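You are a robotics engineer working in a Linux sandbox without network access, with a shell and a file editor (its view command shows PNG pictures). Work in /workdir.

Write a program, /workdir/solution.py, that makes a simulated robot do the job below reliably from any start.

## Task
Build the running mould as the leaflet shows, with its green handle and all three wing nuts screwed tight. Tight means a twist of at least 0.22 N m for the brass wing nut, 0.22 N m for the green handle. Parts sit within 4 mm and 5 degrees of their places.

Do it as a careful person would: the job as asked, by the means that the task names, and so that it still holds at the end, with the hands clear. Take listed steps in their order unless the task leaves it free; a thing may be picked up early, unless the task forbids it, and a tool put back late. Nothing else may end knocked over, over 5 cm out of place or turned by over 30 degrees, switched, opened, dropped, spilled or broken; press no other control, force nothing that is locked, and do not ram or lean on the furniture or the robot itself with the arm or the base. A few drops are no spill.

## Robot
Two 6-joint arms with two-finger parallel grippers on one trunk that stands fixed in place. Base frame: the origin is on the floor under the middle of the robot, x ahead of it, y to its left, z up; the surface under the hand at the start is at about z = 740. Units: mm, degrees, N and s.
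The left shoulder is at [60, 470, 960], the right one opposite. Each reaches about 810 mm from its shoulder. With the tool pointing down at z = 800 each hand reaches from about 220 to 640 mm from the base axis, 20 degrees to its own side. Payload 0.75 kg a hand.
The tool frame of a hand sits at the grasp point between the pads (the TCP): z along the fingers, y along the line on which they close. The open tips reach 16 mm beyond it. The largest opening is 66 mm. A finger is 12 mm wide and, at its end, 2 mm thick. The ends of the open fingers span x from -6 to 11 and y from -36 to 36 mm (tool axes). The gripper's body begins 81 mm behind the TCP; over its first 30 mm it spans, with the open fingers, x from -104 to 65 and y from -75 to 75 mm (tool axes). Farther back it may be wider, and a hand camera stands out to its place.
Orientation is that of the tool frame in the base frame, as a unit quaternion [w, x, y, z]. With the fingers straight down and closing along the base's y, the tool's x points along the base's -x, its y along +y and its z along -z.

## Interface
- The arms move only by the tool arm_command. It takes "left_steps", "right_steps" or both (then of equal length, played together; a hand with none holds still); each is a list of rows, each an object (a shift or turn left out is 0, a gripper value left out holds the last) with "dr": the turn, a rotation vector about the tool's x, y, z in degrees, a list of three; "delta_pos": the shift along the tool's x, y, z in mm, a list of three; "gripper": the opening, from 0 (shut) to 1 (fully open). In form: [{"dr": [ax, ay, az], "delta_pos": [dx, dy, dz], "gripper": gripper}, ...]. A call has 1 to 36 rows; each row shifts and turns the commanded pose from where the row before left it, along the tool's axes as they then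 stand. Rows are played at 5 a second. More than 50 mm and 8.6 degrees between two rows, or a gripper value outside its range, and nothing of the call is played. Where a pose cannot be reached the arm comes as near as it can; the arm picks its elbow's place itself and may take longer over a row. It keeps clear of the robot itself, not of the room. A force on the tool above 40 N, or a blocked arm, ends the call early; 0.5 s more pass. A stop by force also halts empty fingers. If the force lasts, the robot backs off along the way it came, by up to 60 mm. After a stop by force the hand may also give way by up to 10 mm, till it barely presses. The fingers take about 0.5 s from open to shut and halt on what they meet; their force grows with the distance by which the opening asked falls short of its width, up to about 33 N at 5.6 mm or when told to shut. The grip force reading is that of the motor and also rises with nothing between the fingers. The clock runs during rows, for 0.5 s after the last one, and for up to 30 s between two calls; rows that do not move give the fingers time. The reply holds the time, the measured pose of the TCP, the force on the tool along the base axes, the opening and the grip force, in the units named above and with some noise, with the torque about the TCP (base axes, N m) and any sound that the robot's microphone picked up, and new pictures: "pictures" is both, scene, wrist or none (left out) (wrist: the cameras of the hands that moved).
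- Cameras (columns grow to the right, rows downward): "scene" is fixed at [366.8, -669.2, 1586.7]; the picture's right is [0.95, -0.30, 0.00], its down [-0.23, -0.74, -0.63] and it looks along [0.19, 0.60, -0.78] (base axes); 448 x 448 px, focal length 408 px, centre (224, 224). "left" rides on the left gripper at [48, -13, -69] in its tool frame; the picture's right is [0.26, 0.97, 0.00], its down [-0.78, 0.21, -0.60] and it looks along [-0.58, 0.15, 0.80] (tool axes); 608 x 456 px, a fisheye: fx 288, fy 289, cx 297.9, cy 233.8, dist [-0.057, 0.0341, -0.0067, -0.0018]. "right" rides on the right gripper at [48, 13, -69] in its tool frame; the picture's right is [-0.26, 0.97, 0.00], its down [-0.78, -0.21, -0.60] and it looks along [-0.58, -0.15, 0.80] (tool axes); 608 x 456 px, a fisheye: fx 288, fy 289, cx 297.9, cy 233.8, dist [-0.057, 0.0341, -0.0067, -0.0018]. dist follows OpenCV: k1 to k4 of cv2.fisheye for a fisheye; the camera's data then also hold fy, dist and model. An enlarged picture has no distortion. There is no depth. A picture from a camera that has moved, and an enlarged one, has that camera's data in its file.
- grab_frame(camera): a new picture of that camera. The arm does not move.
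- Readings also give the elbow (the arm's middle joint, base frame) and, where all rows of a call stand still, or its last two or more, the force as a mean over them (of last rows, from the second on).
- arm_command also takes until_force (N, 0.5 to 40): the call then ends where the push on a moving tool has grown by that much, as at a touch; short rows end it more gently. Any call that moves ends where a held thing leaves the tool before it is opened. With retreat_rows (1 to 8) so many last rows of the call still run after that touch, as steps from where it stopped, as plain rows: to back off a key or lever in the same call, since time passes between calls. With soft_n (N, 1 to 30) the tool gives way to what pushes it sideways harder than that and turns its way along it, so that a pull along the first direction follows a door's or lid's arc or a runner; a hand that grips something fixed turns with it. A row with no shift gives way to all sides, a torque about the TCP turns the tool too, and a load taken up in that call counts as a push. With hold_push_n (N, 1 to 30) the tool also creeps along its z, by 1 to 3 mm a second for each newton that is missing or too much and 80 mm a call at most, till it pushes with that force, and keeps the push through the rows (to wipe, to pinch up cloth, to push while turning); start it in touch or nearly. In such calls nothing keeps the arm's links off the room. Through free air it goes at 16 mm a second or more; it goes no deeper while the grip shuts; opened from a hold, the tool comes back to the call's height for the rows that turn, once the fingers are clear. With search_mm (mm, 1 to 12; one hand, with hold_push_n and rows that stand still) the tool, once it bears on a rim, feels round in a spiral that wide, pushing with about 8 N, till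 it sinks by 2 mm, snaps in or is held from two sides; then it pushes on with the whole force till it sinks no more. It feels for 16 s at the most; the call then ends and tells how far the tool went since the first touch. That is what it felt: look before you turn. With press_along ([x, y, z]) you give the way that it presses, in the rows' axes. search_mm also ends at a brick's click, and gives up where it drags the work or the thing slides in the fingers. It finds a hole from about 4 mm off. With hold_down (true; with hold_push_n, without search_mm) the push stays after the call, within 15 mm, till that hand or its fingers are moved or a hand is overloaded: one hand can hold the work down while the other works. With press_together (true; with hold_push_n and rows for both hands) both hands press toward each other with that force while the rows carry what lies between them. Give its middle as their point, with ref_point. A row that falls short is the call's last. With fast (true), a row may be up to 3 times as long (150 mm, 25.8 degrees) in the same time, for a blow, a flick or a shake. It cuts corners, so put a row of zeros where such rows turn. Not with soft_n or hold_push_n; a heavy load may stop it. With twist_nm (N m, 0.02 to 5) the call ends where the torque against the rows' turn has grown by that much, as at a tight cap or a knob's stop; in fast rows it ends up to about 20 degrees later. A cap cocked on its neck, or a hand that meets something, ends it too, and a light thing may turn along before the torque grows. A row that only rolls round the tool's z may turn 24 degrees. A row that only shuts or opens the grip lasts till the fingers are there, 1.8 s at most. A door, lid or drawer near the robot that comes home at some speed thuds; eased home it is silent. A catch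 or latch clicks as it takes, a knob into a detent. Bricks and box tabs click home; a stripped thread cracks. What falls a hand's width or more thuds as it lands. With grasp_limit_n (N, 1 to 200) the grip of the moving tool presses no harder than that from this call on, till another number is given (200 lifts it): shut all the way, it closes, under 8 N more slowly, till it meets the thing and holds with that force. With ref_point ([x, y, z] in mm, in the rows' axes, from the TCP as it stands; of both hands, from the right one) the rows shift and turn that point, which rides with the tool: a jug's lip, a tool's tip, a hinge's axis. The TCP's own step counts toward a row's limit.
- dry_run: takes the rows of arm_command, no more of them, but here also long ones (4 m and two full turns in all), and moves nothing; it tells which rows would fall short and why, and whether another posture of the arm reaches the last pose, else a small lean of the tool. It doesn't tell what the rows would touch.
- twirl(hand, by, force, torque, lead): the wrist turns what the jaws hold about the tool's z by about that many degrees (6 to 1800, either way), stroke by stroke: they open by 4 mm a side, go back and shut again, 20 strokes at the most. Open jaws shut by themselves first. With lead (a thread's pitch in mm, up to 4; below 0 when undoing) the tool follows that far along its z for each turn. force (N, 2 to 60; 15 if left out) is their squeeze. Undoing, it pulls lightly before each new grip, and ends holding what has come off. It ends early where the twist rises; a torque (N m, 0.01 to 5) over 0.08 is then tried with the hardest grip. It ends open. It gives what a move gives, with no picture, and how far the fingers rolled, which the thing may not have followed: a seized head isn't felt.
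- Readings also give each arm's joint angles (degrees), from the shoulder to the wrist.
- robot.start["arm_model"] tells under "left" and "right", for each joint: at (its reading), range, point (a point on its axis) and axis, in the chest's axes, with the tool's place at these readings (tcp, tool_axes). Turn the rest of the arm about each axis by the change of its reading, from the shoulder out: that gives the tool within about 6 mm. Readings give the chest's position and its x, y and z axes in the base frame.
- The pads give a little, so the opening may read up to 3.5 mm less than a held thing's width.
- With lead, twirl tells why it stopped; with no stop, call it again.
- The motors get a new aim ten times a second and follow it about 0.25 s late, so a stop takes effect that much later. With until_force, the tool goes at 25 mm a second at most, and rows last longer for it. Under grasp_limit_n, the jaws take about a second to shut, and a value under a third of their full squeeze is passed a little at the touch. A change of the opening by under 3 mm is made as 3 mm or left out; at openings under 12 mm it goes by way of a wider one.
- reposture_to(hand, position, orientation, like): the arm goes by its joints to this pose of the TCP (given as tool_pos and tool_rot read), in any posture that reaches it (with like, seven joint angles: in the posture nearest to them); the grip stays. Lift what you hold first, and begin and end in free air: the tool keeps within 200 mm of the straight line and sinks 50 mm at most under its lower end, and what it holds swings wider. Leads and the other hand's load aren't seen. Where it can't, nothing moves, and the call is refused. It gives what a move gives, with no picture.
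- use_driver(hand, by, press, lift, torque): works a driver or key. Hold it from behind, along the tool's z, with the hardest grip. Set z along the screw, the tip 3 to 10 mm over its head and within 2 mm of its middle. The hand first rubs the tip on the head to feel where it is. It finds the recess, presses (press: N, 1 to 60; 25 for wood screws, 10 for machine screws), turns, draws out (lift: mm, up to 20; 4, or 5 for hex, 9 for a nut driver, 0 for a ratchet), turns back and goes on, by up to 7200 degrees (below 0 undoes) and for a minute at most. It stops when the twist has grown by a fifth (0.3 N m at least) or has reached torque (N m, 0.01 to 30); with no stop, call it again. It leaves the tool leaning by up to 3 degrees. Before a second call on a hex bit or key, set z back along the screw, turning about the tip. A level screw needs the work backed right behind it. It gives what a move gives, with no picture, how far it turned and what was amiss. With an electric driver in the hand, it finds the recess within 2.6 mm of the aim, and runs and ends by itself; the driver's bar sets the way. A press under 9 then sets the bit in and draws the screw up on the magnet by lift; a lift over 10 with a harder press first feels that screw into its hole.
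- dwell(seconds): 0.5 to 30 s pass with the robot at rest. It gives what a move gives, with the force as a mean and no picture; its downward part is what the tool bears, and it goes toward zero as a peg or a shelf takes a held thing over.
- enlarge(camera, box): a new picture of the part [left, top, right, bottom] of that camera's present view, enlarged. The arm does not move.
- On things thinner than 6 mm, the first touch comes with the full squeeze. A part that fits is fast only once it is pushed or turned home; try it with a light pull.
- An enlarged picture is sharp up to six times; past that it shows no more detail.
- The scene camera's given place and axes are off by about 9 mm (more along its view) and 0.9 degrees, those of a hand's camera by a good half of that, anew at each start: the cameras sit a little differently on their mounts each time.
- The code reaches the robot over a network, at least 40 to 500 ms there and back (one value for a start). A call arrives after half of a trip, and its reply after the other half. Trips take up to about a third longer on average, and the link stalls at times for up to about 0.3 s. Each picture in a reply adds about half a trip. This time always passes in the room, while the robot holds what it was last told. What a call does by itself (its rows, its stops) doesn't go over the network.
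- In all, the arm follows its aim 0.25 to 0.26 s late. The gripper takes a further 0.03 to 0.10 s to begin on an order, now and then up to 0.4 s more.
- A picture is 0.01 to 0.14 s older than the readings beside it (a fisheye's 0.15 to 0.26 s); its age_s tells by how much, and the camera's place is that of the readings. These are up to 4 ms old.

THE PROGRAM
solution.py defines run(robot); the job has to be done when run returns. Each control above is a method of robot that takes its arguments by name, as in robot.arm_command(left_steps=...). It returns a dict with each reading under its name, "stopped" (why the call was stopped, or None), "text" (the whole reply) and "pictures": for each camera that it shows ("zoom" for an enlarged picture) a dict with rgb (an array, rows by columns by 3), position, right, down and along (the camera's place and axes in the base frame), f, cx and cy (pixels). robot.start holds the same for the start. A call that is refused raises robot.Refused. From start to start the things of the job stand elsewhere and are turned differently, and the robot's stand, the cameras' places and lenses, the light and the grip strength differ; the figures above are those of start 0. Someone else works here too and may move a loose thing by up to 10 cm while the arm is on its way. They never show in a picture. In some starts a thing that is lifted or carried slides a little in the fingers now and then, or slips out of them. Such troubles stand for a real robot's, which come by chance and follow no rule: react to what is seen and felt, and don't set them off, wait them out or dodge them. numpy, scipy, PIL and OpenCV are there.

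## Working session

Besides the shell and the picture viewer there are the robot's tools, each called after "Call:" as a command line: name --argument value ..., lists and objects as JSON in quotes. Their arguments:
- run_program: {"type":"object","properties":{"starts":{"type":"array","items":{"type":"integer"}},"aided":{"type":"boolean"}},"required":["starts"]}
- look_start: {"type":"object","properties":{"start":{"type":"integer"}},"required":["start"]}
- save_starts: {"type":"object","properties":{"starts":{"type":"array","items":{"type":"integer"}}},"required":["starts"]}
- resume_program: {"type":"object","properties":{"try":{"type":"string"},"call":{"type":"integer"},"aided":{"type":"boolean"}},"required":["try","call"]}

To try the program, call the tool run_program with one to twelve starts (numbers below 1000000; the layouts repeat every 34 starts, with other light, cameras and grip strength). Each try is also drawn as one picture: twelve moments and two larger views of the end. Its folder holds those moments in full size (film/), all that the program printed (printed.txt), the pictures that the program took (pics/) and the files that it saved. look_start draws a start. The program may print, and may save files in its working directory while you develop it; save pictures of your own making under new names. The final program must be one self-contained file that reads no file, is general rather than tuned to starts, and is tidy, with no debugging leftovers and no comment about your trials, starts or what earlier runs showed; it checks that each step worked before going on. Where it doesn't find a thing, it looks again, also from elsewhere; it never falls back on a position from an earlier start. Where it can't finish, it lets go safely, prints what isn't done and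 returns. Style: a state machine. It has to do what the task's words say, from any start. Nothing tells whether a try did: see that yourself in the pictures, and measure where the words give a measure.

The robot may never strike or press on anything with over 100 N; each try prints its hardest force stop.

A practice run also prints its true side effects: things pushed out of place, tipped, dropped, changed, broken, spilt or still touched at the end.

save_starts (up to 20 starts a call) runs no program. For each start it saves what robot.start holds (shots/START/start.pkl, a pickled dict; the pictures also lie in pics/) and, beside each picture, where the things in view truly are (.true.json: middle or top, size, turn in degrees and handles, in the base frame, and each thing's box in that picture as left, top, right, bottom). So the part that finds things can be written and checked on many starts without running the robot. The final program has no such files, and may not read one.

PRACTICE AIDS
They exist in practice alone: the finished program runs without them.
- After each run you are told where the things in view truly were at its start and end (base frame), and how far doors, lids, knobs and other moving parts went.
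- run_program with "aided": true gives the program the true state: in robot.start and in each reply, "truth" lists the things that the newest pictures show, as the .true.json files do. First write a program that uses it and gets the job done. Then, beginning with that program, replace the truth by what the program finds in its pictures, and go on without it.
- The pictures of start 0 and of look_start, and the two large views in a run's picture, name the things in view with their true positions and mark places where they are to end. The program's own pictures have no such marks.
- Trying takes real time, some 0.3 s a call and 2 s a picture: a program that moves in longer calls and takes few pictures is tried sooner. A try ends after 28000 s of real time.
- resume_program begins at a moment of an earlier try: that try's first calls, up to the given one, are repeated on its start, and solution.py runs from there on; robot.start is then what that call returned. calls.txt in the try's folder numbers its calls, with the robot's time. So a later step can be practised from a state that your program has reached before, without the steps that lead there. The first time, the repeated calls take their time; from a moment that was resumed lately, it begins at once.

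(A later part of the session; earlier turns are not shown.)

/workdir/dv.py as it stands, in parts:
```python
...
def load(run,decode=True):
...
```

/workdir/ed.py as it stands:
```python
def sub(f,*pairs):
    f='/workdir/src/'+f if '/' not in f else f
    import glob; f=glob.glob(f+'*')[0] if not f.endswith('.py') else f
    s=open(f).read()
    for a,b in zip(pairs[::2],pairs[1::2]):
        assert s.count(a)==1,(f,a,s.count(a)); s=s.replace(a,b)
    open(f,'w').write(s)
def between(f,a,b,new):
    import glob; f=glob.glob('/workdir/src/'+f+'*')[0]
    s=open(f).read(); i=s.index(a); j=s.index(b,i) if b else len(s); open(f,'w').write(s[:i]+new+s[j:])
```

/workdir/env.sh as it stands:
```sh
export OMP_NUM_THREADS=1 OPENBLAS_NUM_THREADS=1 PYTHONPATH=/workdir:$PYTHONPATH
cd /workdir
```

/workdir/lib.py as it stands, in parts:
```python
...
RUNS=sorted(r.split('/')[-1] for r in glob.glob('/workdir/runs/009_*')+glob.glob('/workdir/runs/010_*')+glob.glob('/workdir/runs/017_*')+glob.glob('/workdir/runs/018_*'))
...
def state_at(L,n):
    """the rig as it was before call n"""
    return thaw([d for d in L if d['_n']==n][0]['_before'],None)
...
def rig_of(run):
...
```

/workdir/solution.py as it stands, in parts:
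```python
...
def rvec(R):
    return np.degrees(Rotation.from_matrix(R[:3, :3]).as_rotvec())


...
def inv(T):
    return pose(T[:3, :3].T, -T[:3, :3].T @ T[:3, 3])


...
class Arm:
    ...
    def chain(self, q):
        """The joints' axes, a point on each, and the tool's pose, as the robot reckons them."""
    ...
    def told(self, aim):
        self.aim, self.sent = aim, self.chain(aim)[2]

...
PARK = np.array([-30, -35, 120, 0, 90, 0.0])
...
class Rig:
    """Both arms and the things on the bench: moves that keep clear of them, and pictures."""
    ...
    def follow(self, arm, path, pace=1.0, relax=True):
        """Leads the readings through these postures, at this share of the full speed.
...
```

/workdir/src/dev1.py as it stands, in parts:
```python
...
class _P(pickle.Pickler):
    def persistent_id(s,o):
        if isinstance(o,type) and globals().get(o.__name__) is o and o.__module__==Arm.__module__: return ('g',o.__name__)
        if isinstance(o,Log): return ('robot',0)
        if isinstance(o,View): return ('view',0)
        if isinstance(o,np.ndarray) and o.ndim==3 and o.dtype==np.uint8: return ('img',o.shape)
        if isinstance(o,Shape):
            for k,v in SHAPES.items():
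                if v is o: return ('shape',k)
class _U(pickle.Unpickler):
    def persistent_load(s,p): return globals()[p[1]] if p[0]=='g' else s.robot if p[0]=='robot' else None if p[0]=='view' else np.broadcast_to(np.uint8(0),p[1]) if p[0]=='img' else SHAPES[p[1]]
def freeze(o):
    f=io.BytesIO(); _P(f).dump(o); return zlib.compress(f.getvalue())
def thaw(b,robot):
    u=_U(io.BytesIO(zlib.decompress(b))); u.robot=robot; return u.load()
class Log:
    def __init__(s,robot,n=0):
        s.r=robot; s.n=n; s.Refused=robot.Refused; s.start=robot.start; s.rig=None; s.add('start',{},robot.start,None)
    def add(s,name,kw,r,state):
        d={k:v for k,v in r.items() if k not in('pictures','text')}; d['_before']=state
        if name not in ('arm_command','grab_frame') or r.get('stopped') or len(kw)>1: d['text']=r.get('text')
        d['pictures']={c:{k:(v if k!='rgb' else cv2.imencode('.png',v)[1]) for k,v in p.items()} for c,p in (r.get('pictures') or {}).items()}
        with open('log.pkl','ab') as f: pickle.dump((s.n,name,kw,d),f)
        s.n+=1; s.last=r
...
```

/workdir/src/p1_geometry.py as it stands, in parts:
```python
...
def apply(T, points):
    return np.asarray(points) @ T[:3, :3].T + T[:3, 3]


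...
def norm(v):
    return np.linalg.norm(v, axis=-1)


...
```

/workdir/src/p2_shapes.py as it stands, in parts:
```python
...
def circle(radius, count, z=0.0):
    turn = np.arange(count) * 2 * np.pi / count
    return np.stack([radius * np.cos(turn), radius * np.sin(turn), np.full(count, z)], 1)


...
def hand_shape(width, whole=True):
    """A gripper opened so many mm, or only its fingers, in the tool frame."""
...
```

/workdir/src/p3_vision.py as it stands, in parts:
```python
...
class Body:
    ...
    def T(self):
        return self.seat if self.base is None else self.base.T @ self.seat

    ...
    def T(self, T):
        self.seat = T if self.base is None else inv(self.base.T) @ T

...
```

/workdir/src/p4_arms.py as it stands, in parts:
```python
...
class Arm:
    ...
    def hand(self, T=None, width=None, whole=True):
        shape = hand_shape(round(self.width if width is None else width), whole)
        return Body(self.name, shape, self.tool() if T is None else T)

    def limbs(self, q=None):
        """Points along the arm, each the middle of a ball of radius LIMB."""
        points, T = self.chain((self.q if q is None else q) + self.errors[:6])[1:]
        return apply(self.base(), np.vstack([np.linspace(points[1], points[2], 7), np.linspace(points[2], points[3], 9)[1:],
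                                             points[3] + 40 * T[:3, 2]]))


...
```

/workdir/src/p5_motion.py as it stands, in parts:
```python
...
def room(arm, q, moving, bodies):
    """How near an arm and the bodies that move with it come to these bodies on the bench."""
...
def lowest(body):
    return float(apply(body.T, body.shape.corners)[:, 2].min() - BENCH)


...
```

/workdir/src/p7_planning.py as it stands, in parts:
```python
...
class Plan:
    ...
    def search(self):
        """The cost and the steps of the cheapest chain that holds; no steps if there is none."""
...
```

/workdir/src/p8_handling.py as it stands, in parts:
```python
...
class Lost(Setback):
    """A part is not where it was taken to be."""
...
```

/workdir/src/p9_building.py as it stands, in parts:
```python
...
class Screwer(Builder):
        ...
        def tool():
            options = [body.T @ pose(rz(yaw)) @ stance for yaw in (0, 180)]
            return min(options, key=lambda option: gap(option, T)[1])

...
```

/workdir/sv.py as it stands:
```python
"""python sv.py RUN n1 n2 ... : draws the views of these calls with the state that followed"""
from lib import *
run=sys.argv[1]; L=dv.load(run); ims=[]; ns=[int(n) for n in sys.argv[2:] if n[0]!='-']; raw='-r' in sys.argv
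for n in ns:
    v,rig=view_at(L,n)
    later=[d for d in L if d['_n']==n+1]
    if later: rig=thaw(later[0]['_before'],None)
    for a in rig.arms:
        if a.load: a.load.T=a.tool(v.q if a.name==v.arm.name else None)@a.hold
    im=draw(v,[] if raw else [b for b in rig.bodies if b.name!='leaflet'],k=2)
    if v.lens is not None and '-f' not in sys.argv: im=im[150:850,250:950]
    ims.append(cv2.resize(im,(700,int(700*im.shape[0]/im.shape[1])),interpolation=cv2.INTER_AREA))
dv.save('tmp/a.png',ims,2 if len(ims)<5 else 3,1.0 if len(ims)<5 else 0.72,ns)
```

```bash
. /workdir/env.sh; grep -v "feed" runs/036_start3/printed.txt | cut -c1-130 | sed -n '2p;5,75p'
```

```text
[72] leaf 0.74 stoc 0.84 slip 0.76 brac 0.82 brac 0.81 temp 0.64 rest 0.79 hand 0.64 nut 0.79 nut 0.73 nut 0.72 []
[72] site? [340. -80.] -100.00 4.68 14.63
[72] site [340. -80.] -100.00 (108.6871687079871, 176.72218110038105)
[72] == SLIPPER
[72] slipper rS(385,19|t0) rG(340,-80|t0)
[76] confirm slipper 0.63 [ 0.12 -0.23 -0.39 -0.15  0.4  -0.02]
[81] confirm slipper 0.54 [ 0.06  0.24 -0.1  -0.01  0.28 -0.  ]
[88] inspect slipper 0.50 [-0.14  0.24  0.01 -0.02  0.5   0.22] 49.70
[88] slipper rG(340,-80|t1)
[92] inspect slipper 0.51 [-0.72  0.1  -0.92 -0.24  0.29  0.05] 49.70
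[98] confirm slipper 0.68 [ 0.3   0.11 -0.18  0.14 -0.08  0.06]
[98] slide brace right [ -61.23 -147.82    0.  ] 34.63
[102] confirm brace 0.86 [ 0.19 -0.63  0.   -0.11 -0.05  0.02]
[106] slid [ 1.49  0.52 -5.11]
[114] doubt brace 0.00 0.77 [ 60.25 147.62   0.06   0.04   0.15   0.13]
[114] nut rS(469,-243|t24) rD(580,-270|t25)
[118] confirm nut 0.72 [ 1.42 -0.57 -0.12  0.04 -2.25 -0.12]
[123] confirm nut 0.81 [ 0.06  0.11 -0.17  0.4   0.33  0.2 ]
[128] inspect nut 0.78 [-0.39 -0.07  0.14  0.41  0.54  0.41] 39.60
[128] nut rD(580,-270|t26)
[132] inspect nut 0.83 [ 0.24  0.08 -0.67  0.27 -0.93  0.02] 39.60
[138] confirm nut 0.64 [-0.61 -0.57 -0.2   0.7   0.62  0.59]
[138] slide brace right [  -0. -120.    0.] 27.13
[141] confirm brace 0.90 [ 0.35 -0.9  -0.02 -0.15 -0.09  0.13]
[145] slid [ 0.04  1.52 -4.14]
[153] doubt brace 0.00 0.79 [  0.09 119.12   0.16   0.25  -0.02  -0.03]
[153] nut rS(443,-309|t47) rD(300,160|t45)
[157] confirm nut 0.77 [ 0.82 -0.78 -0.61  1.92 -0.84  0.38]
[160] confirm nut 0.72 [ 0.15  0.21  0.33 -0.3  -0.23  0.64]
[167] inspect nut 0.71 [-0.6   0.08  0.15  0.46  0.13  0.23] 39.60
[167] nut rD(300,160|t45)
[171] inspect nut 0.74 [ 0.63  0.13 -0.66 -0.06  1.02 -0.05] 39.60
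[180] confirm nut 0.00 [ 2.6  -1.5  -0.01  0.28  1.08 -0.71]
SLIPPER: the nut is not where it was
[180] Lost set_slipper:2322>make_room:2311>put_aside:2315>put:1794>confirm:1684
[180] == RECOVER
[260] doubt handle 0.38 0.56 [-1.9   1.57  0.54  0.96 -1.62 -3.56]
[260] doubt nut 0.00 0.42 [  12.69   63.21    8.11 -105.45   11.31   78.52]
[260] == SLIPPER
[260] slide brace right [-80.   0.   0.] 33.76
[264] confirm brace 0.85 [-0.19  0.68 -0.17  0.03 -0.13  0.  ]
[272] slid [-3.1  -9.28 66.11]
[280] doubt brace 0.00 0.81 [80.3  -0.65 -0.16 -0.07  0.44 -0.01]
[280] slide brace right [-80.   0.   0.] 33.76
[283] confirm brace 0.84 [-0.24  0.68 -0.09  0.07 -0.19  0.18]
[291] slid [ -2.72 -10.13  66.12]
[299] doubt brace 0.00 0.80 [80.   -0.67  0.06 -0.07  0.21 -0.16]
[299] == STOCK
[299] stock lS(544,145|t30) lG(348,-82|t30)
[305] confirm stock 0.88 [-0.25 -0.05  0.4   0.07  0.13 -0.03]
[308] confirm stock 0.86 [ 0.08 -0.08  0.04 -0.06 -0.09  0.01]
[316] inspect stock 0.72 [ 1.04 -0.41  0.31  0.51  0.57  0.23] 17.30
[316] stock lG(348,-82|t29)
[320] inspect stock 0.75 [ 0.19 -0.71 -0.18  0.48 -0.07  0.3 ] 17.30
[320] track 0.81 87 [-0.26 -0.33 -0.1  -0.09]
[324] inspect stock 0.75 [-0.01 -0.03 -0.03  0.01 -0.01  0.02] 17.30
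[324] track 0.82 104 [-0.18  0.06 -0.16  0.06]
[379] track 0.77 389 [ 0.12 -0.42  0.09  0.06] stock yaw -0.13
[379] == TEMPLATE
[379] template lS(599,485|t12) lA(429,-23|t74) rA(429,-23|t17) rG(346,-86|t30)
[384] confirm template 0.60 [-2.13  2.51  3.21 -0.14 -0.03  1.19]
[387] confirm template 0.60 [ 0.11  0.37 -0.4   0.18  0.39 -0.07]
[393] inspect template 0.69 [-1.96 -3.66 -5.73  0.93  1.93 -2.11] 39.80
[393] template lA(429,-23|t74) rA(429,-23|t17) rG(346,-86|t30)
[398] inspect template 0.63 [ 0.21 -0.03 -0.82 -0.25  0.23 -0.13] 39.80
[406] taker sees 0.20 [-0.57  1.92  0.37  0.08 -0.47  2.12]
[412] taker sees 0.17 [-1.22  1.08 -1.1  -0.11  0.48  1.61]
TEMPLATE: the template was not gripped as meant: the fingers closed to 0 mm
[418] Lost put_on:2328>bring:1853>hand_over:1809>take:1761
[418] == RECOVER
[459] inspect template 0.74 [-0.77 -0.53  2.31  0.48 -1.15 -0.11] 39.80
[459] doubt nut 0.44 0.40 [ 0.06  0.54 -0.44  2.79  3.36  0.16]
```

```bash
. /workdir/env.sh; python sv.py 036_start3 171 180 387 393 406 412 -f; python - <<'E'
from lib import *
L=dv.load('036_start3',False)
for n in list(range(101,108))+list(range(171,180)):
    d=L[n]; r=state_at(L,n+1); a=r.arms[1]; T=a.tool()
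    print(n,d['_name'],len(d['_kw'].get('right_steps',[])),T[:3,3],'low',round(lowest(a.hand()),1),d.get('right_force'),d.get('right_width'), round(lowest(a.load),1) if a.load else '')
E
```

```text
101 arm_command 1 [ 606.85 -132.85  810.41] low 51.5 [-3.3, -2.4, -0.8] 65.5 
102 grab_frame 0 [ 606.85 -132.85  810.41] low 51.5 None None 
103 arm_command 3 [ 607.7  -132.4   811.31] low 56.6 [-0.7, -0.1, -0.3] 0.0 
104 arm_command 11 [ 608.27 -133.66  773.42] low 18.7 [0.7, -0.9, -1.7] 0.0 
105 arm_command 10 [ 610.81 -132.56  766.38] low 11.8 [-1.1, -0.6, 1.1] 0.0 
106 arm_command 27 [ 549.38 -281.11  761.3 ] low 6.6 [3.8, -0.1, -2.9] 0.0 
107 arm_command 7 [ 550.56 -281.4   806.61] low 52.0 [2.8, -0.2, -1.2] 0.0 
171 grab_frame 0 [293.92 156.16 842.33] low 82.6 None None 81.6
172 arm_command 17 [295.24 156.77 842.42] low 81.5 [-3.1, -13.2, 9.5] 39.6 81.7
173 arm_command 15 [296.07 157.21 842.91] low 81.6 [-1.6, 0.5, 7.3] 39.6 82.2
174 arm_command 15 [297.1  156.66 842.7 ] low 81.6 [-1.5, -3.2, 5.9] 39.6 81.9
175 arm_command 15 [298.16 157.44 843.97] low 81.8 [0.1, -1.6, 4.8] 39.6 83.2
176 arm_command 36 [298.35 156.67 844.05] low 81.9 [-0.2, -3.5, 4.8] 39.6 83.3
177 arm_command 3 [298.49 157.11 844.82] low 82.1 [0.1, 1.9, 1.5] 58.6 
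178 arm_command 10 [305.12 149.5  964.17] low 192.8 [2.1, 8.6, 0.5] 58.6 
179 arm_command 1 [304.96 149.56 964.19] low 192.8 [1.8, 7.5, 0.9] 58.6 Traceback (most recent call last):
  File "/workdir/sv.py", line 7, in <module>
    if later: rig=thaw(later[0]['_before'],None)
                  ~~~~^^^^^^^^^^^^^^^^^^^^^^^^^^
  File "<string>", line 17, in thaw
TypeError: Lost.__init__() missing 1 required positional argument: 'why'
```

View /workdir/tmp/a.png

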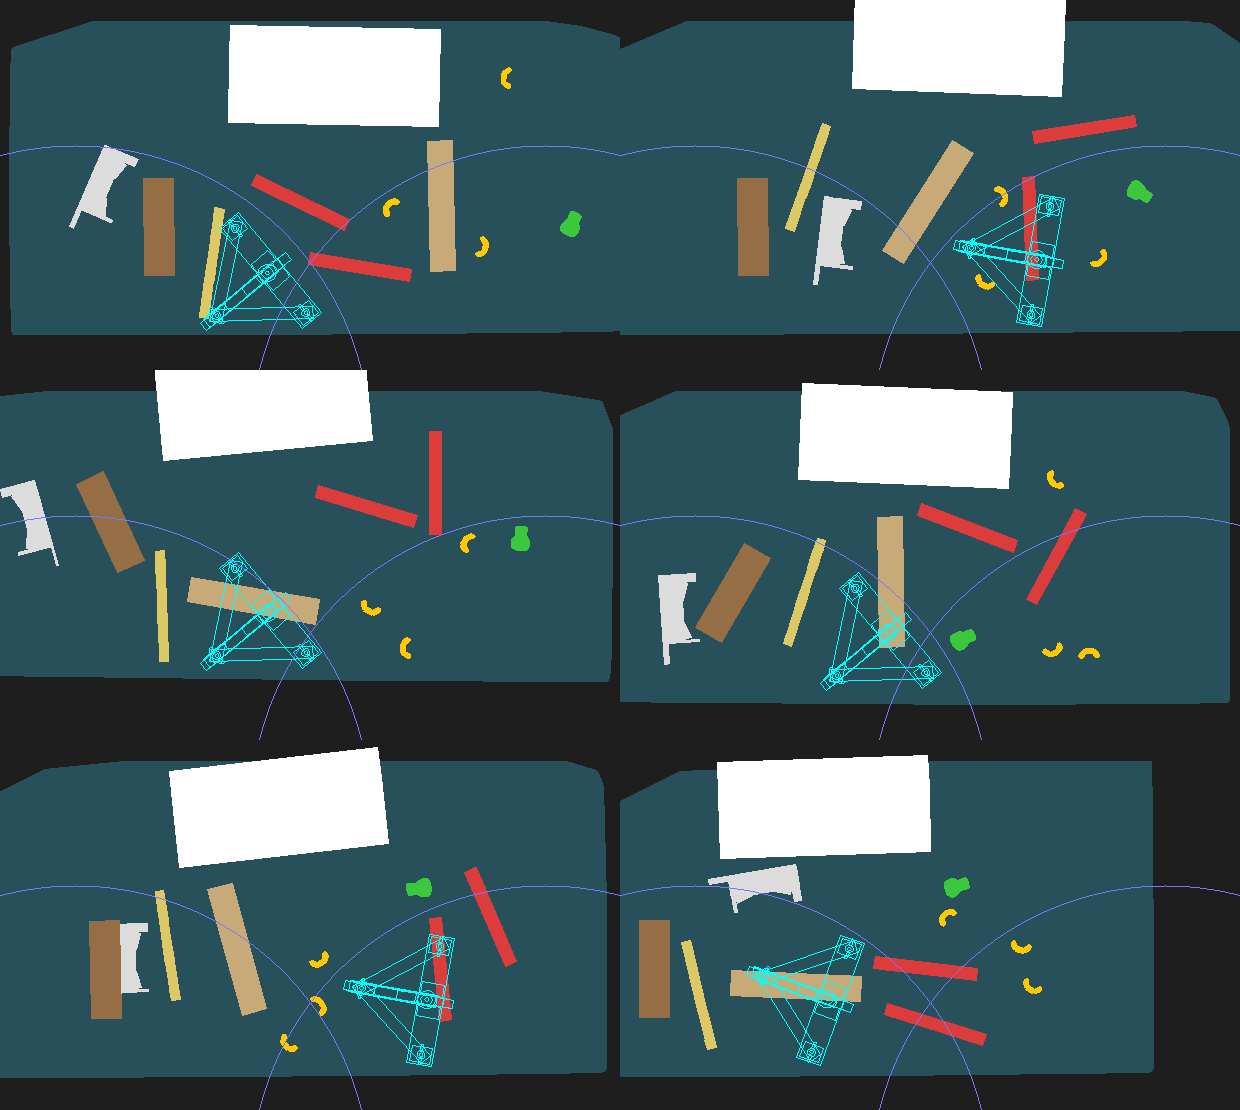

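```bash
. /workdir/env.sh; python - <<'E'
from ed import *
sub('dev1.py',"        if isinstance(o,View): return ('view',0)\n","        if isinstance(o,(View,Exception)): return ('view',0)\n",
"class _U(pickle.Unpickler):\n","class _U(pickle.Unpickler):\n    def find_class(s,m,n): return super().find_class(m,n)\n",
"if name not in ('arm_command','grab_frame') or r.get('stopped') or len(kw)>1: d['text']=r.get('text')","d['text']=r.get('text')",
"def thaw(b,robot):\n","def thaw(b,robot):\n    Lost.__init__.__defaults__=('',)\n")
E
python - <<'E'
from lib import *
L=dv.load('036_start3',False)
for n in list(range(168,179)):
    d=L[n]; r=state_at(L,n+1); a=r.arms[1]; T=a.tool()
    print(n,len(d['_kw'].get('right_steps',[])),'q',a.q.round(1),'aim',a.aim.round(1),d.get('t'),d.get('right_elbow'))
print([k for k in L[172]]); print(L[0]['arm_model']['right'])
print([(b.name,round(room(a,state_at(L,173).arms[1].q,[a.hand(state_at(L,173).arms[1].tool())],[b]))) for b in r.bodies])
E
```

```text
168 36 q [ 63.   41.8  66.4 -42.2  69.1  -5.3] aim [  78.4   57.1   53.2  -47.3   46.3 -103.8] 369.0 [171.0, -252.1, 1144.0]
169 31 q [  78.3   55.3   54.2  -47.3   47.8 -103.7] aim [  78.4   57.1   53.2  -47.3   46.3 -103.8] 374.9 [117.0, -194.9, 1082.1]
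170 1 q [  78.3   55.3   54.2  -47.3   47.8 -103.8] aim [  78.4   57.1   53.2  -47.3   46.3 -103.8] 375.7 [117.0, -194.9, 1082.1]
171 0 q [  78.3   55.3   54.2  -47.3   47.8 -103.8] aim [  78.1   61.9   51.2  -47.9   44.5 -102.1] None None
172 17 q [  78.3   55.6   53.7  -47.8   48.  -102.9] aim [  78.1   61.9   51.2  -47.9   44.5 -102.1] 377.8 [116.9, -194.9, 1080.8]
173 15 q [  78.3   55.7   53.5  -47.8   48.1 -102.7] aim [  78.1   61.9   51.2  -47.9   44.5 -102.1] 381.5 [116.8, -195.0, 1080.1]
174 15 q [  78.2   55.8   53.2  -47.7   48.4 -102.5] aim [  78.1   61.9   51.2  -47.9   44.5 -102.1] 385.1 [117.9, -194.0, 1079.0]
175 15 q [  78.2   55.9   53.   -48.2   48.3 -102.4] aim [  78.1   62.8   50.8  -48.3   44.1 -101.5] 388.8 [117.9, -194.0, 1079.0]
176 36 q [  78.2   55.7   53.3  -48.2   48.3 -102. ] aim [  78.1   62.8   50.8  -48.3   44.1 -101.5] 396.8 [118.1, -195.3, 1080.0]
177 3 q [  78.2   55.7   53.3  -48.4   48.2 -101.8] aim [  78.1   50.3   51.4  -45.3   51.6 -106.9] 399.1 [118.1, -195.3, 1080.0]
178 10 q [  78.1   46.4   49.4  -45.1   57.2 -109.1] aim [  78.1   50.3   51.4  -45.3   51.6 -106.9] 401.7 [113.0, -217.0, 1124.0]
['stopped', 't', 'left_tool_pos', 'left_tool_rot', 'left_force', 'left_wrist_torque', 'left_width', 'left_grip_force', 'left_joint angles', 'left_elbow', 'right_tool_pos', 'right_tool_rot', 'right_force', 'right_wrist_torque', 'right_width', 'right_grip_force', 'right_joint angles', 'right_elbow', 'right hand out of reach, approached as far as the arm can', "right joints allow a turn about the tool's z of", 'chest position', 'chest axes', 'truth', '_before', 'pictures', '_name', '_kw', '_n']
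{'at': [40.24, 6.22, 0.0, 86.94, 0.1, 88.0, 39.81], 'range': [[-175.0, 175.0], [-104.0, 70.0], [0.0, 0.0], [2.0, 178.0], [-175.0, 175.0], [-105.0, 126.0], [-175.0, 175.0]], 'point': [[60.0, -470.0, -48.0], [60.0, -470.0, 0.0], [60.0, -470.0, 0.0], [130.0, -410.8, 291.8], [282.5, -281.8, 280.8], [358.7, -217.3, 275.3], [356.9, -218.5, 170.5]], 'axis': [[0.0, 0.0, 1.0], [-0.6459, 0.7634, 0.0], [0.0, 0.0, 0.0], [-0.6459, 0.7634, 0.0], [0.7622, 0.6449, -0.0551], [-0.6459, 0.7635, 0.0018], [-0.0166, -0.0117, -0.9998]], 'slides': [False, False, False, False, False, False, False], 'tcp': [355.4, -219.6, 75.5], 'tool_axes': [[-0.9999, -0.0064, 0.0159], [-0.0066, 0.9999, -0.0116], [-0.0158, -0.0117, -0.9998]]}
[('leaflet', 40), ('stock', 40), ('slipper', 40), ('brace', 40), ('brace', 40), ('template', 40), ('rest', 40), ('handle', 40), ('nut', 40), ('nut', 40), ('nut', 40)]
```

```bash
. /workdir/env.sh; python - <<'E'
from lib import *
import re
for run in ('036_start3','036_start0','036_start8','036_start17'):
    L=dv.load(run,False); seen=0
    for d in L:
        ks=[k for k in d if 'reach' in k or 'short' in k or 'itself' in k]
        if ks and seen<7:
            h=ks[0].split()[0]; seen+=1
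            print(run,d['_n'],ks,d[ks[0]],d.get(h+'_joint angles'),d.get(h+'_tool_pos'))
    print(run,{re.sub('left|right','',k) for d in L for k in d if not re.match('(left|right)_|_',k)})
E
```

```text
036_start3 169 ['right hand out of reach, approached as far as the arm can'] row 26 (row 26: the arm would meet the robot's body; short by 13.0 mm and 1.0 degrees) [78.3, 55.3, 0.0, 54.2, -47.3, 47.8, -103.7] [299.4, 150.9, 842.9]
036_start3 172 ['right hand out of reach, approached as far as the arm can'] row 5 (row 5: the arm would meet the robot's body; short by 5.0 mm and 0.0 degrees) [78.3, 55.6, 0.0, 53.7, -47.8, 48.0, -102.9] [300.7, 151.5, 843.0]
036_start3 {'taken', 'arm_model', " joints allow a turn about the tool's z of", 'stopped', 'chest position', 'pictures', ' hand out of reach, approached as far as the arm can', 'text', 'truth', 't', 'chest axes'}
036_start0 {'taken', 'arm_model', " joints allow a turn about the tool's z of", 'stopped', 'chest position', 'pictures', 'the  wrist leant on something, up to 5 N', 'the  wrist leant on something, up to 9 N', 'the  wrist leant on something, up to 7 N', 'text', 'truth', 't', 'chest axes'}
036_start8 {'taken', 'arm_model', " joints allow a turn about the tool's z of", 'stopped', 'chest position', 'pictures', 'text', 'truth', 't', 'chest axes'}
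036_start17 {'taken', 'arm_model', " joints allow a turn about the tool's z of", 'stopped', 'chest position', 'pictures', 'text', 'truth', 't', 'chest axes'}
```

```bash
. /workdir/env.sh; cat > src/x8.py <<'E'
def run(robot):
    rig=Rig(robot); arm=rig.arms[1]; rnd=np.random.default_rng(1); out=[]
    rig.arms[0].told(rig.arms[0].aim)
    rig.follow(rig.arms[0],[PARK]); q0=np.array([55,20,80,0,70,0.]); rig.follow(arm,[q0])
    while len(out)<400:
        q=rnd.uniform([55,0,30,-80,20,-120],[100,66,120,80,110,120]); ax,pts,T=arm.chain(q)
        if T[2,3]<760 or T[2,3]>1100 or T[0,3]>450 or pts[3][0]<90 or pts[3][0]>270 or pts[3][1]>200: continue
        rows=[]; S=arm.sent
        for s in np.linspace(0,1,7)[1:]:
            N=arm.chain(arm.aim+s*(q-arm.aim))[2]; st=inv(S)@N; S=N; rows.append(dict(delta_pos=st[:3,3].tolist(),dr=rvec(st).tolist()))
        try: t=robot.dry_run(right_steps=rows)['text']
        except robot.Refused as e: t='REF '+str(e)
        out.append((q,t))
    pickle.dump((arm.aim,out),open('dry.pkl','wb'))
    for q,t in out[:3]: print(q,t[:300])
E
cat src/p[1-9]*.py src/dev1.py src/x8.py > solution.py
```

```text
(no output)
```

Call:
run_program --starts '[0]' --aided true

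```text
start 0: the program ran to its end; ended at 109 s after 402 calls; force stops 0; side effects: none; picture: runs/037_start0/film.png
truly, at the start (base frame, mm): mould slipper middle [542.0, 8.0, 791.0], turned -57.0 degrees; mould stock middle [481.0, 213.0, 791.0], turned -78.0 degrees; zinc template middle [455.0, 308.0, 789.0], turned -93.0 degrees; red brace middle [476.0, -281.0, 746.0], turned 84.0 degrees; red brace middle [578.0, -306.0, 746.0], turned 95.0 degrees; green handle middle [621.0, -153.0, 757.0], turned 7.0 degrees; brass wing nut middle [362.0, 53.0, 748.0], turned -103.0 degrees; brass wing nut middle [365.0, -423.0, 748.0], turned -66.0 degrees; brass wing nut middle [673.0, -384.0, 748.0], turned -175.0 degrees; template rest middle [456.0, 308.0, 781.0], turned -93.0 degrees
truly, at the end (base frame, mm): mould slipper middle [542.0, 8.0, 791.0], turned -57.0 degrees; mould stock middle [481.0, 213.0, 791.0], turned -78.0 degrees; zinc template middle [455.0, 308.0, 789.0], turned -93.0 degrees; red brace middle [476.0, -281.0, 746.0], turned 84.0 degrees; red brace middle [578.0, -306.0, 746.0], turned 95.0 degrees; green handle middle [621.0, -153.0, 757.0], turned 7.0 degrees; brass wing nut middle [362.0, 53.0, 748.0], turned -103.0 degrees; brass wing nut middle [365.0, -423.0, 748.0], turned -66.0 degrees; brass wing nut middle [673.0, -384.0, 748.0], turned -175.0 degrees; template rest middle [456.0, 308.0, 781.0], turned -93.0 degrees
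[ 78.03  62.73  42.97  71.78  48.06 -18.4 ] every row is in reach
[ 69.84  52.04  57.29  -7.44  32.06 -23.25] every row is in reach
[ 64.16  17.31  97.53 -35.13  63.67 115.38] every row is in reach
```

```bash
. /workdir/env.sh; cat > tmp/t7.py <<'E'
from lib import *
import re
q0,out=pickle.load(open('runs/037_start0/dry.pkl','rb')); arm=rig_of(RUNS[0]).arms[1]; arm.errors=arm.errors*0
print(collections.Counter(re.sub(r'[\d.]+','#',t)[:90] for q,t in out).most_common(5))
rows=[]
for q,t in out:
    bad='body' in t; P=arm.limbs(q); H=apply(arm.tool(q),hand_shape(66).corners)
    rows.append((bad,P,H,q))
bad=np.array([r[0] for r in rows]); print(bad.sum())
best=[]
for hx,hy,top,rr in itertools.product((0,),(0,40,80,120,160),(900,950,1000,1050,1100,1200),(0,)):
    def dist(P):
        c=np.clip(P,[-hx,-hy,0],[hx,hy,top]); return norm(P-c).min()
    for hand in (0,1):
        d=np.array([min(dist(r[1]),dist(r[2])+42 if hand else 1e9) for r in rows])
        th=d[bad].max(); best.append(((d[~bad]<th).sum(),hy,top,hand,th.round(),d[~bad].min().round()))
print(sorted(best)[:8])
E
python tmp/t7.py
```

```text
[('every row is in reach', 313), ("right hand would fall short: row # (row #: the arm would meet the robot's body; short by #", 24), ("right hand would fall short: row #, #, # (row #: the arm would meet the robot's body; shor", 23), ("right hand would fall short: row #, #, #, # (row #: the arm would meet the robot's body; s", 21), ("right hand would fall short: row #, # (row #: the arm would meet the robot's body; short b", 19)]
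87
[(np.int64(171), 120, 900, 0, np.float64(257.0), np.float64(69.0)), (np.int64(176), 160, 900, 0, np.float64(254.0), np.float64(69.0)), (np.int64(184), 160, 900, 1, np.float64(208.0), np.float64(42.0)), (np.int64(187), 80, 900, 0, np.float64(268.0), np.float64(69.0)), (np.int64(208), 40, 900, 0, np.float64(285.0), np.float64(75.0)), (np.int64(210), 120, 900, 1, np.float64(225.0), np.float64(42.0)), (np.int64(221), 160, 950, 0, np.float64(246.0), np.float64(59.0)), (np.int64(222), 160, 950, 1, np.float64(208.0), np.float64(42.0))]
```

```bash
. /workdir/env.sh; cat > tmp/t8.py <<'E'
from lib import *
q0,out=pickle.load(open('runs/037_start0/dry.pkl','rb')); arm=rig_of(RUNS[0]).arms[1]; arm.errors=arm.errors*0
im=np.full((460,1380,3),255,np.uint8)
for q,t in out:
    bad='body' in t; ax,P,T=arm.chain(q); c=(255,0,0) if bad else (0,150,0); w=P[3]
    cv2.circle(im,(int((q[0]-52)*9),int(450-q[1]*6.5)),3,c,-1)
    cv2.circle(im,(460+int((w[0]-60)*2),int(450-(w[2]-850)*1.1)),3,c,-1)
    cv2.circle(im,(920+int((w[1]+250)*1),int(450-(w[2]-850)*1.1)),3,c,-1)
sc=cv2.cvtColor(cv2.imread('start0/pics/000_scene.png'),cv2.COLOR_BGR2RGB)
cv2.imwrite('tmp/a.png',im[...,::-1])
print([ (q.round(),t[30:]) for q,t in out if 'body' in t][:3])
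E
python tmp/t8.py
```

```text
[(array([ 78.,  52.,  57.,  43.,  67., -84.]), "ow 6 (row 6: the arm would meet the robot's body; short by 30.0 mm and 8.0 degrees; no clear posture reaches the last pose from here)"), (array([ 83.,  46.,  77., -31.,  56., 106.]), "ow 6 (row 6: the arm would meet the robot's body; short by 28.0 mm and 6.0 degrees; no clear posture reaches the last pose from here)"), (array([ 76.,  53.,  88.,  10.,  98., -73.]), "ow 3, 4, 5, 6 (row 3: the arm would meet the robot's body; short by 8.0 mm and 2.0 degrees; no clear posture reaches the last pose from here)")]
```

View /workdir/tmp/a.png

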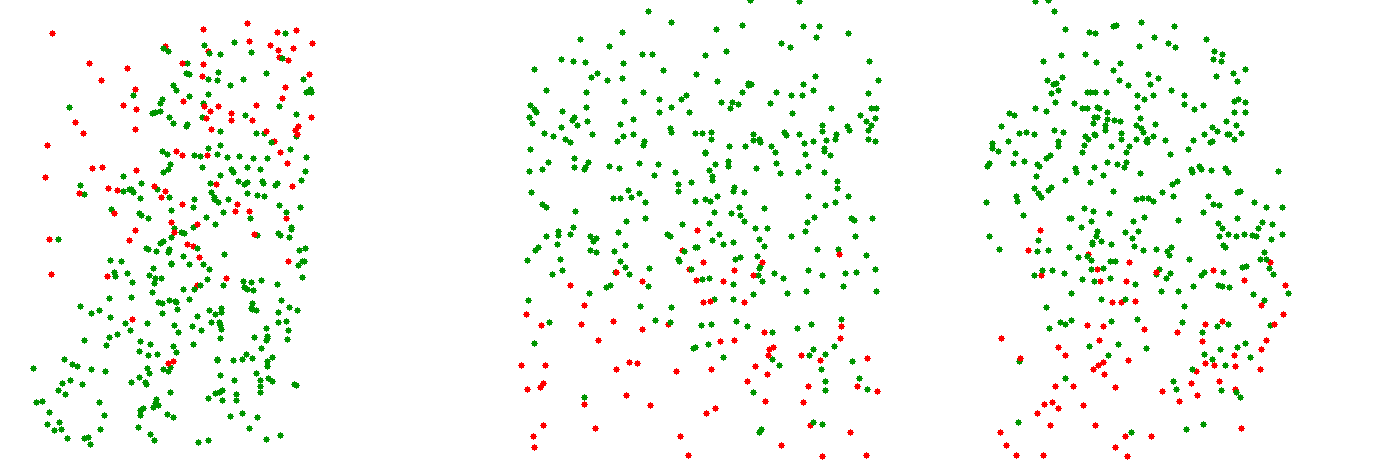

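```bash
. /workdir/env.sh; cat > tmp/t7.py <<'E'
from lib import *
import re
q0,out=pickle.load(open('runs/037_start0/dry.pkl','rb')); arm=rig_of(RUNS[0]).arms[1]; arm.errors=arm.errors*0
rows=[]
for q,t in out:
    m=re.search(r'\(row (\d)',t); k=int(m.group(1)) if m else 7
    for i in (k-1,k):
        if 1<=i<=6: qq=q0+i/6*(q-q0); rows.append((i==k,arm.limbs(qq),apply(arm.tool(qq),hand_shape(66).skin[::9]),qq))
bad=np.array([r[0] for r in rows]); P=np.array([r[1] for r in rows]); H=np.array([r[2] for r in rows])
best=[]
for x0,top,bot,limb in itertools.product(range(100,240,10),range(860,980,10),(0,800,850),(30,42,55)):
    f=lambda P:norm(P-np.clip(P,[-500,-900,bot],[x0,900,top])).min(1)
    d=np.minimum(f(P[:,6:])-limb,f(H)); th=d[bad].max()
    best.append((int((d[~bad]<=th).sum()),x0,top,bot,limb,round(th)))
print(bad.sum(),(~bad).sum(),sorted(best)[:8])
E
timeout 500 python tmp/t7.py
```

```text
87 400 [(62, 180, 860, 0, 30, 0), (62, 180, 860, 800, 30, 0), (64, 180, 860, 0, 42, 0), (64, 180, 860, 800, 42, 0), (65, 180, 860, 0, 55, 0), (65, 180, 860, 800, 55, 0), (68, 170, 860, 850, 30, 6), (70, 170, 860, 850, 42, 6)]
```

View /workdir/runs/036_start8/film.png

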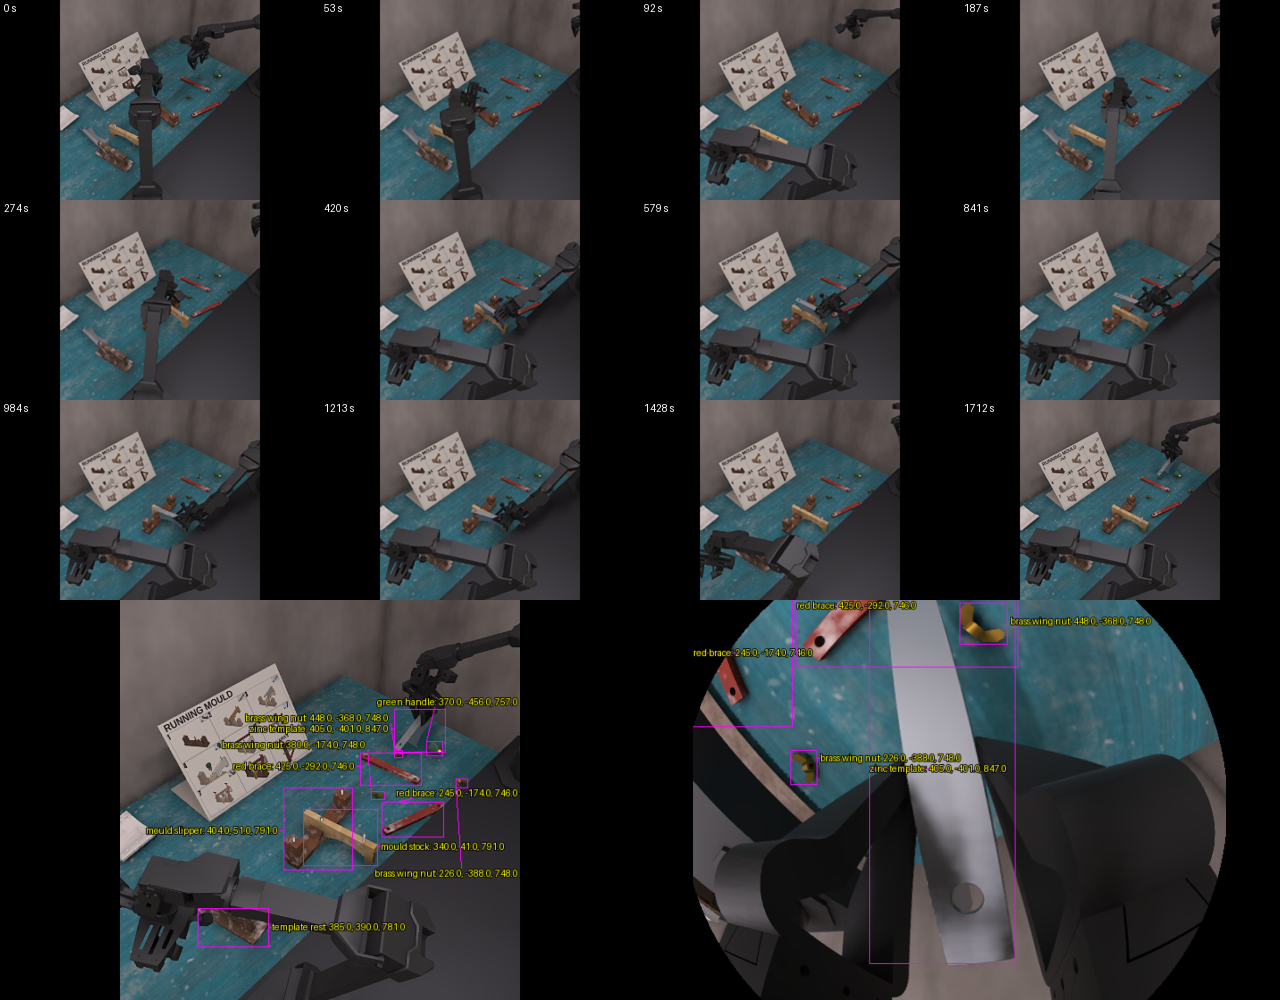

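```bash
. /workdir/env.sh; cat >> tmp/t7.py <<'E'
best=[]
for x0,top,hy in itertools.product(range(100,260,10),range(780,900,10),(900,)):
    f=lambda P:norm(P-np.clip(P,[-500,-hy,0],[x0,hy,top])).min(1)
    d=np.minimum(f(P[:,6:])-42,f(H)); th=d[bad].max()
    best.append((int((d[~bad]<=th).sum()),x0,top,round(th)))
print(sorted(best)[:8])
x0,top=sorted(best)[0][1:3]; hy=900
g=lambda P:np.maximum(P[...,0]-x0,P[...,2]-top).min(1)
d=np.minimum(g(P[:,6:])-42,g(H))
print(np.sort(d[bad]).round()[::-1][:30],np.sort(d[~bad]).round()[:40])
E
sed -i 's/range(100,240,10),range(860,980,10),(0,800,850),(30,42,55)/(180,),(860,),(0,),(42,)/' tmp/t7.py; timeout 500 python tmp/t7.py
```

```text
87 400 [(64, 180, 860, 0, 42, 0)]
[(25, 160, 820, 26), (27, 150, 810, 39), (28, 160, 830, 20), (28, 170, 840, 8), (29, 170, 830, 15), (31, 140, 800, 53), (32, 180, 840, 5), (33, 140, 790, 61)]
[25. 24. 24. 23. 23. 21. 21. 18. 18. 18. 18. 18. 17. 17. 17. 17. 17. 17. 16. 15. 15. 15. 15. 14. 14. 14. 13. 11. 11. 11.] [-4.  2.  8.  9. 10. 13. 14. 15. 17. 17. 17. 18. 19. 19. 20. 20. 20. 20. 21. 22. 23. 23. 23. 24. 24. 24. 24. 24. 24. 24. 25. 25. 25. 25. 26. 26. 26. 26. 27. 27.]
```

```bash
. /workdir/env.sh; python sv.py 036_start3 384 387 393 398 406 412 -f
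```

```text
Traceback (most recent call last):
  File "/workdir/sv.py", line 5, in <module>
    v,rig=view_at(L,n)
          ~~~~~~~^^^^^
  File "/workdir/lib.py", line 32, in view_at
    d=[d for d in L if d['_n']==n][0]; rig=thaw(d['_before'],None); h=d['_kw']['camera']; arm=[a for a in rig.arms if a.name==h][0]
                                           ~~~~^^^^^^^^^^^^^^^^^^^
  File "<string>", line 19, in thaw
  File "/workdir/src/p8_handling.py", line 11, in __init__
    super().__init__(f'the {body.name} {why}')
                            ^^^^^^^^^
AttributeError: 'str' object has no attribute 'name'
```

View /workdir/tmp/a.png

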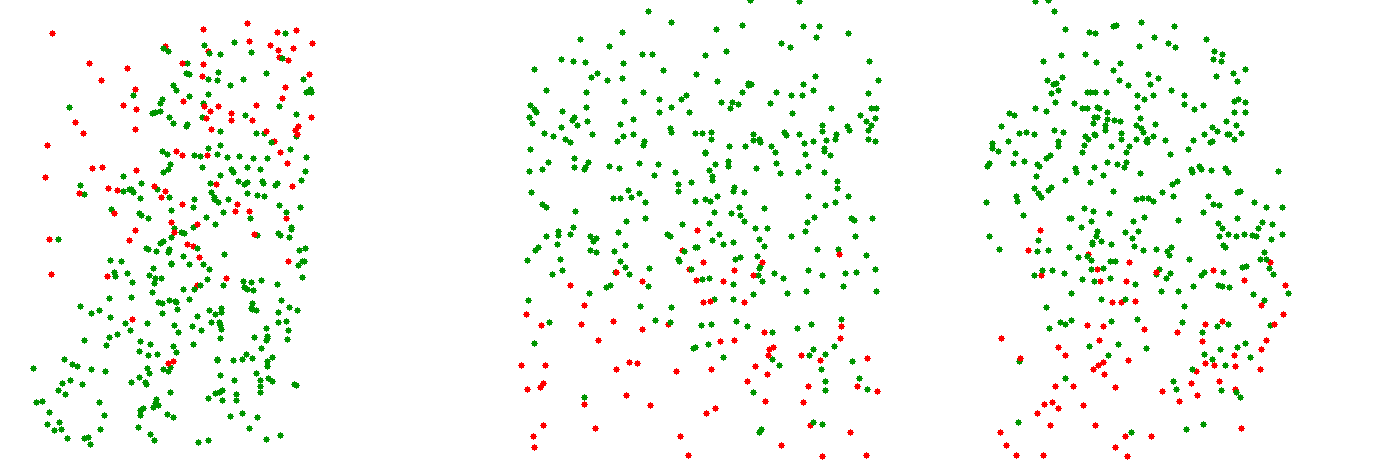

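```bash
. /workdir/env.sh; python - <<'E'
from ed import *
sub('dev1.py',"    def find_class(s,m,n): return super().find_class(m,n)\n","","    Lost.__init__.__defaults__=('',)\n","",
"def persistent_load(s,p): return globals()[p[1]] if p[0]=='g'","def persistent_load(s,p): return Exception if p[1] in ('Lost','Stuck') else globals()[p[1]] if p[0]=='g'")
E
rm tmp/a.png; python sv.py 036_start3 384 387 393 398 406 412 -f
```

```text
(no output)
```

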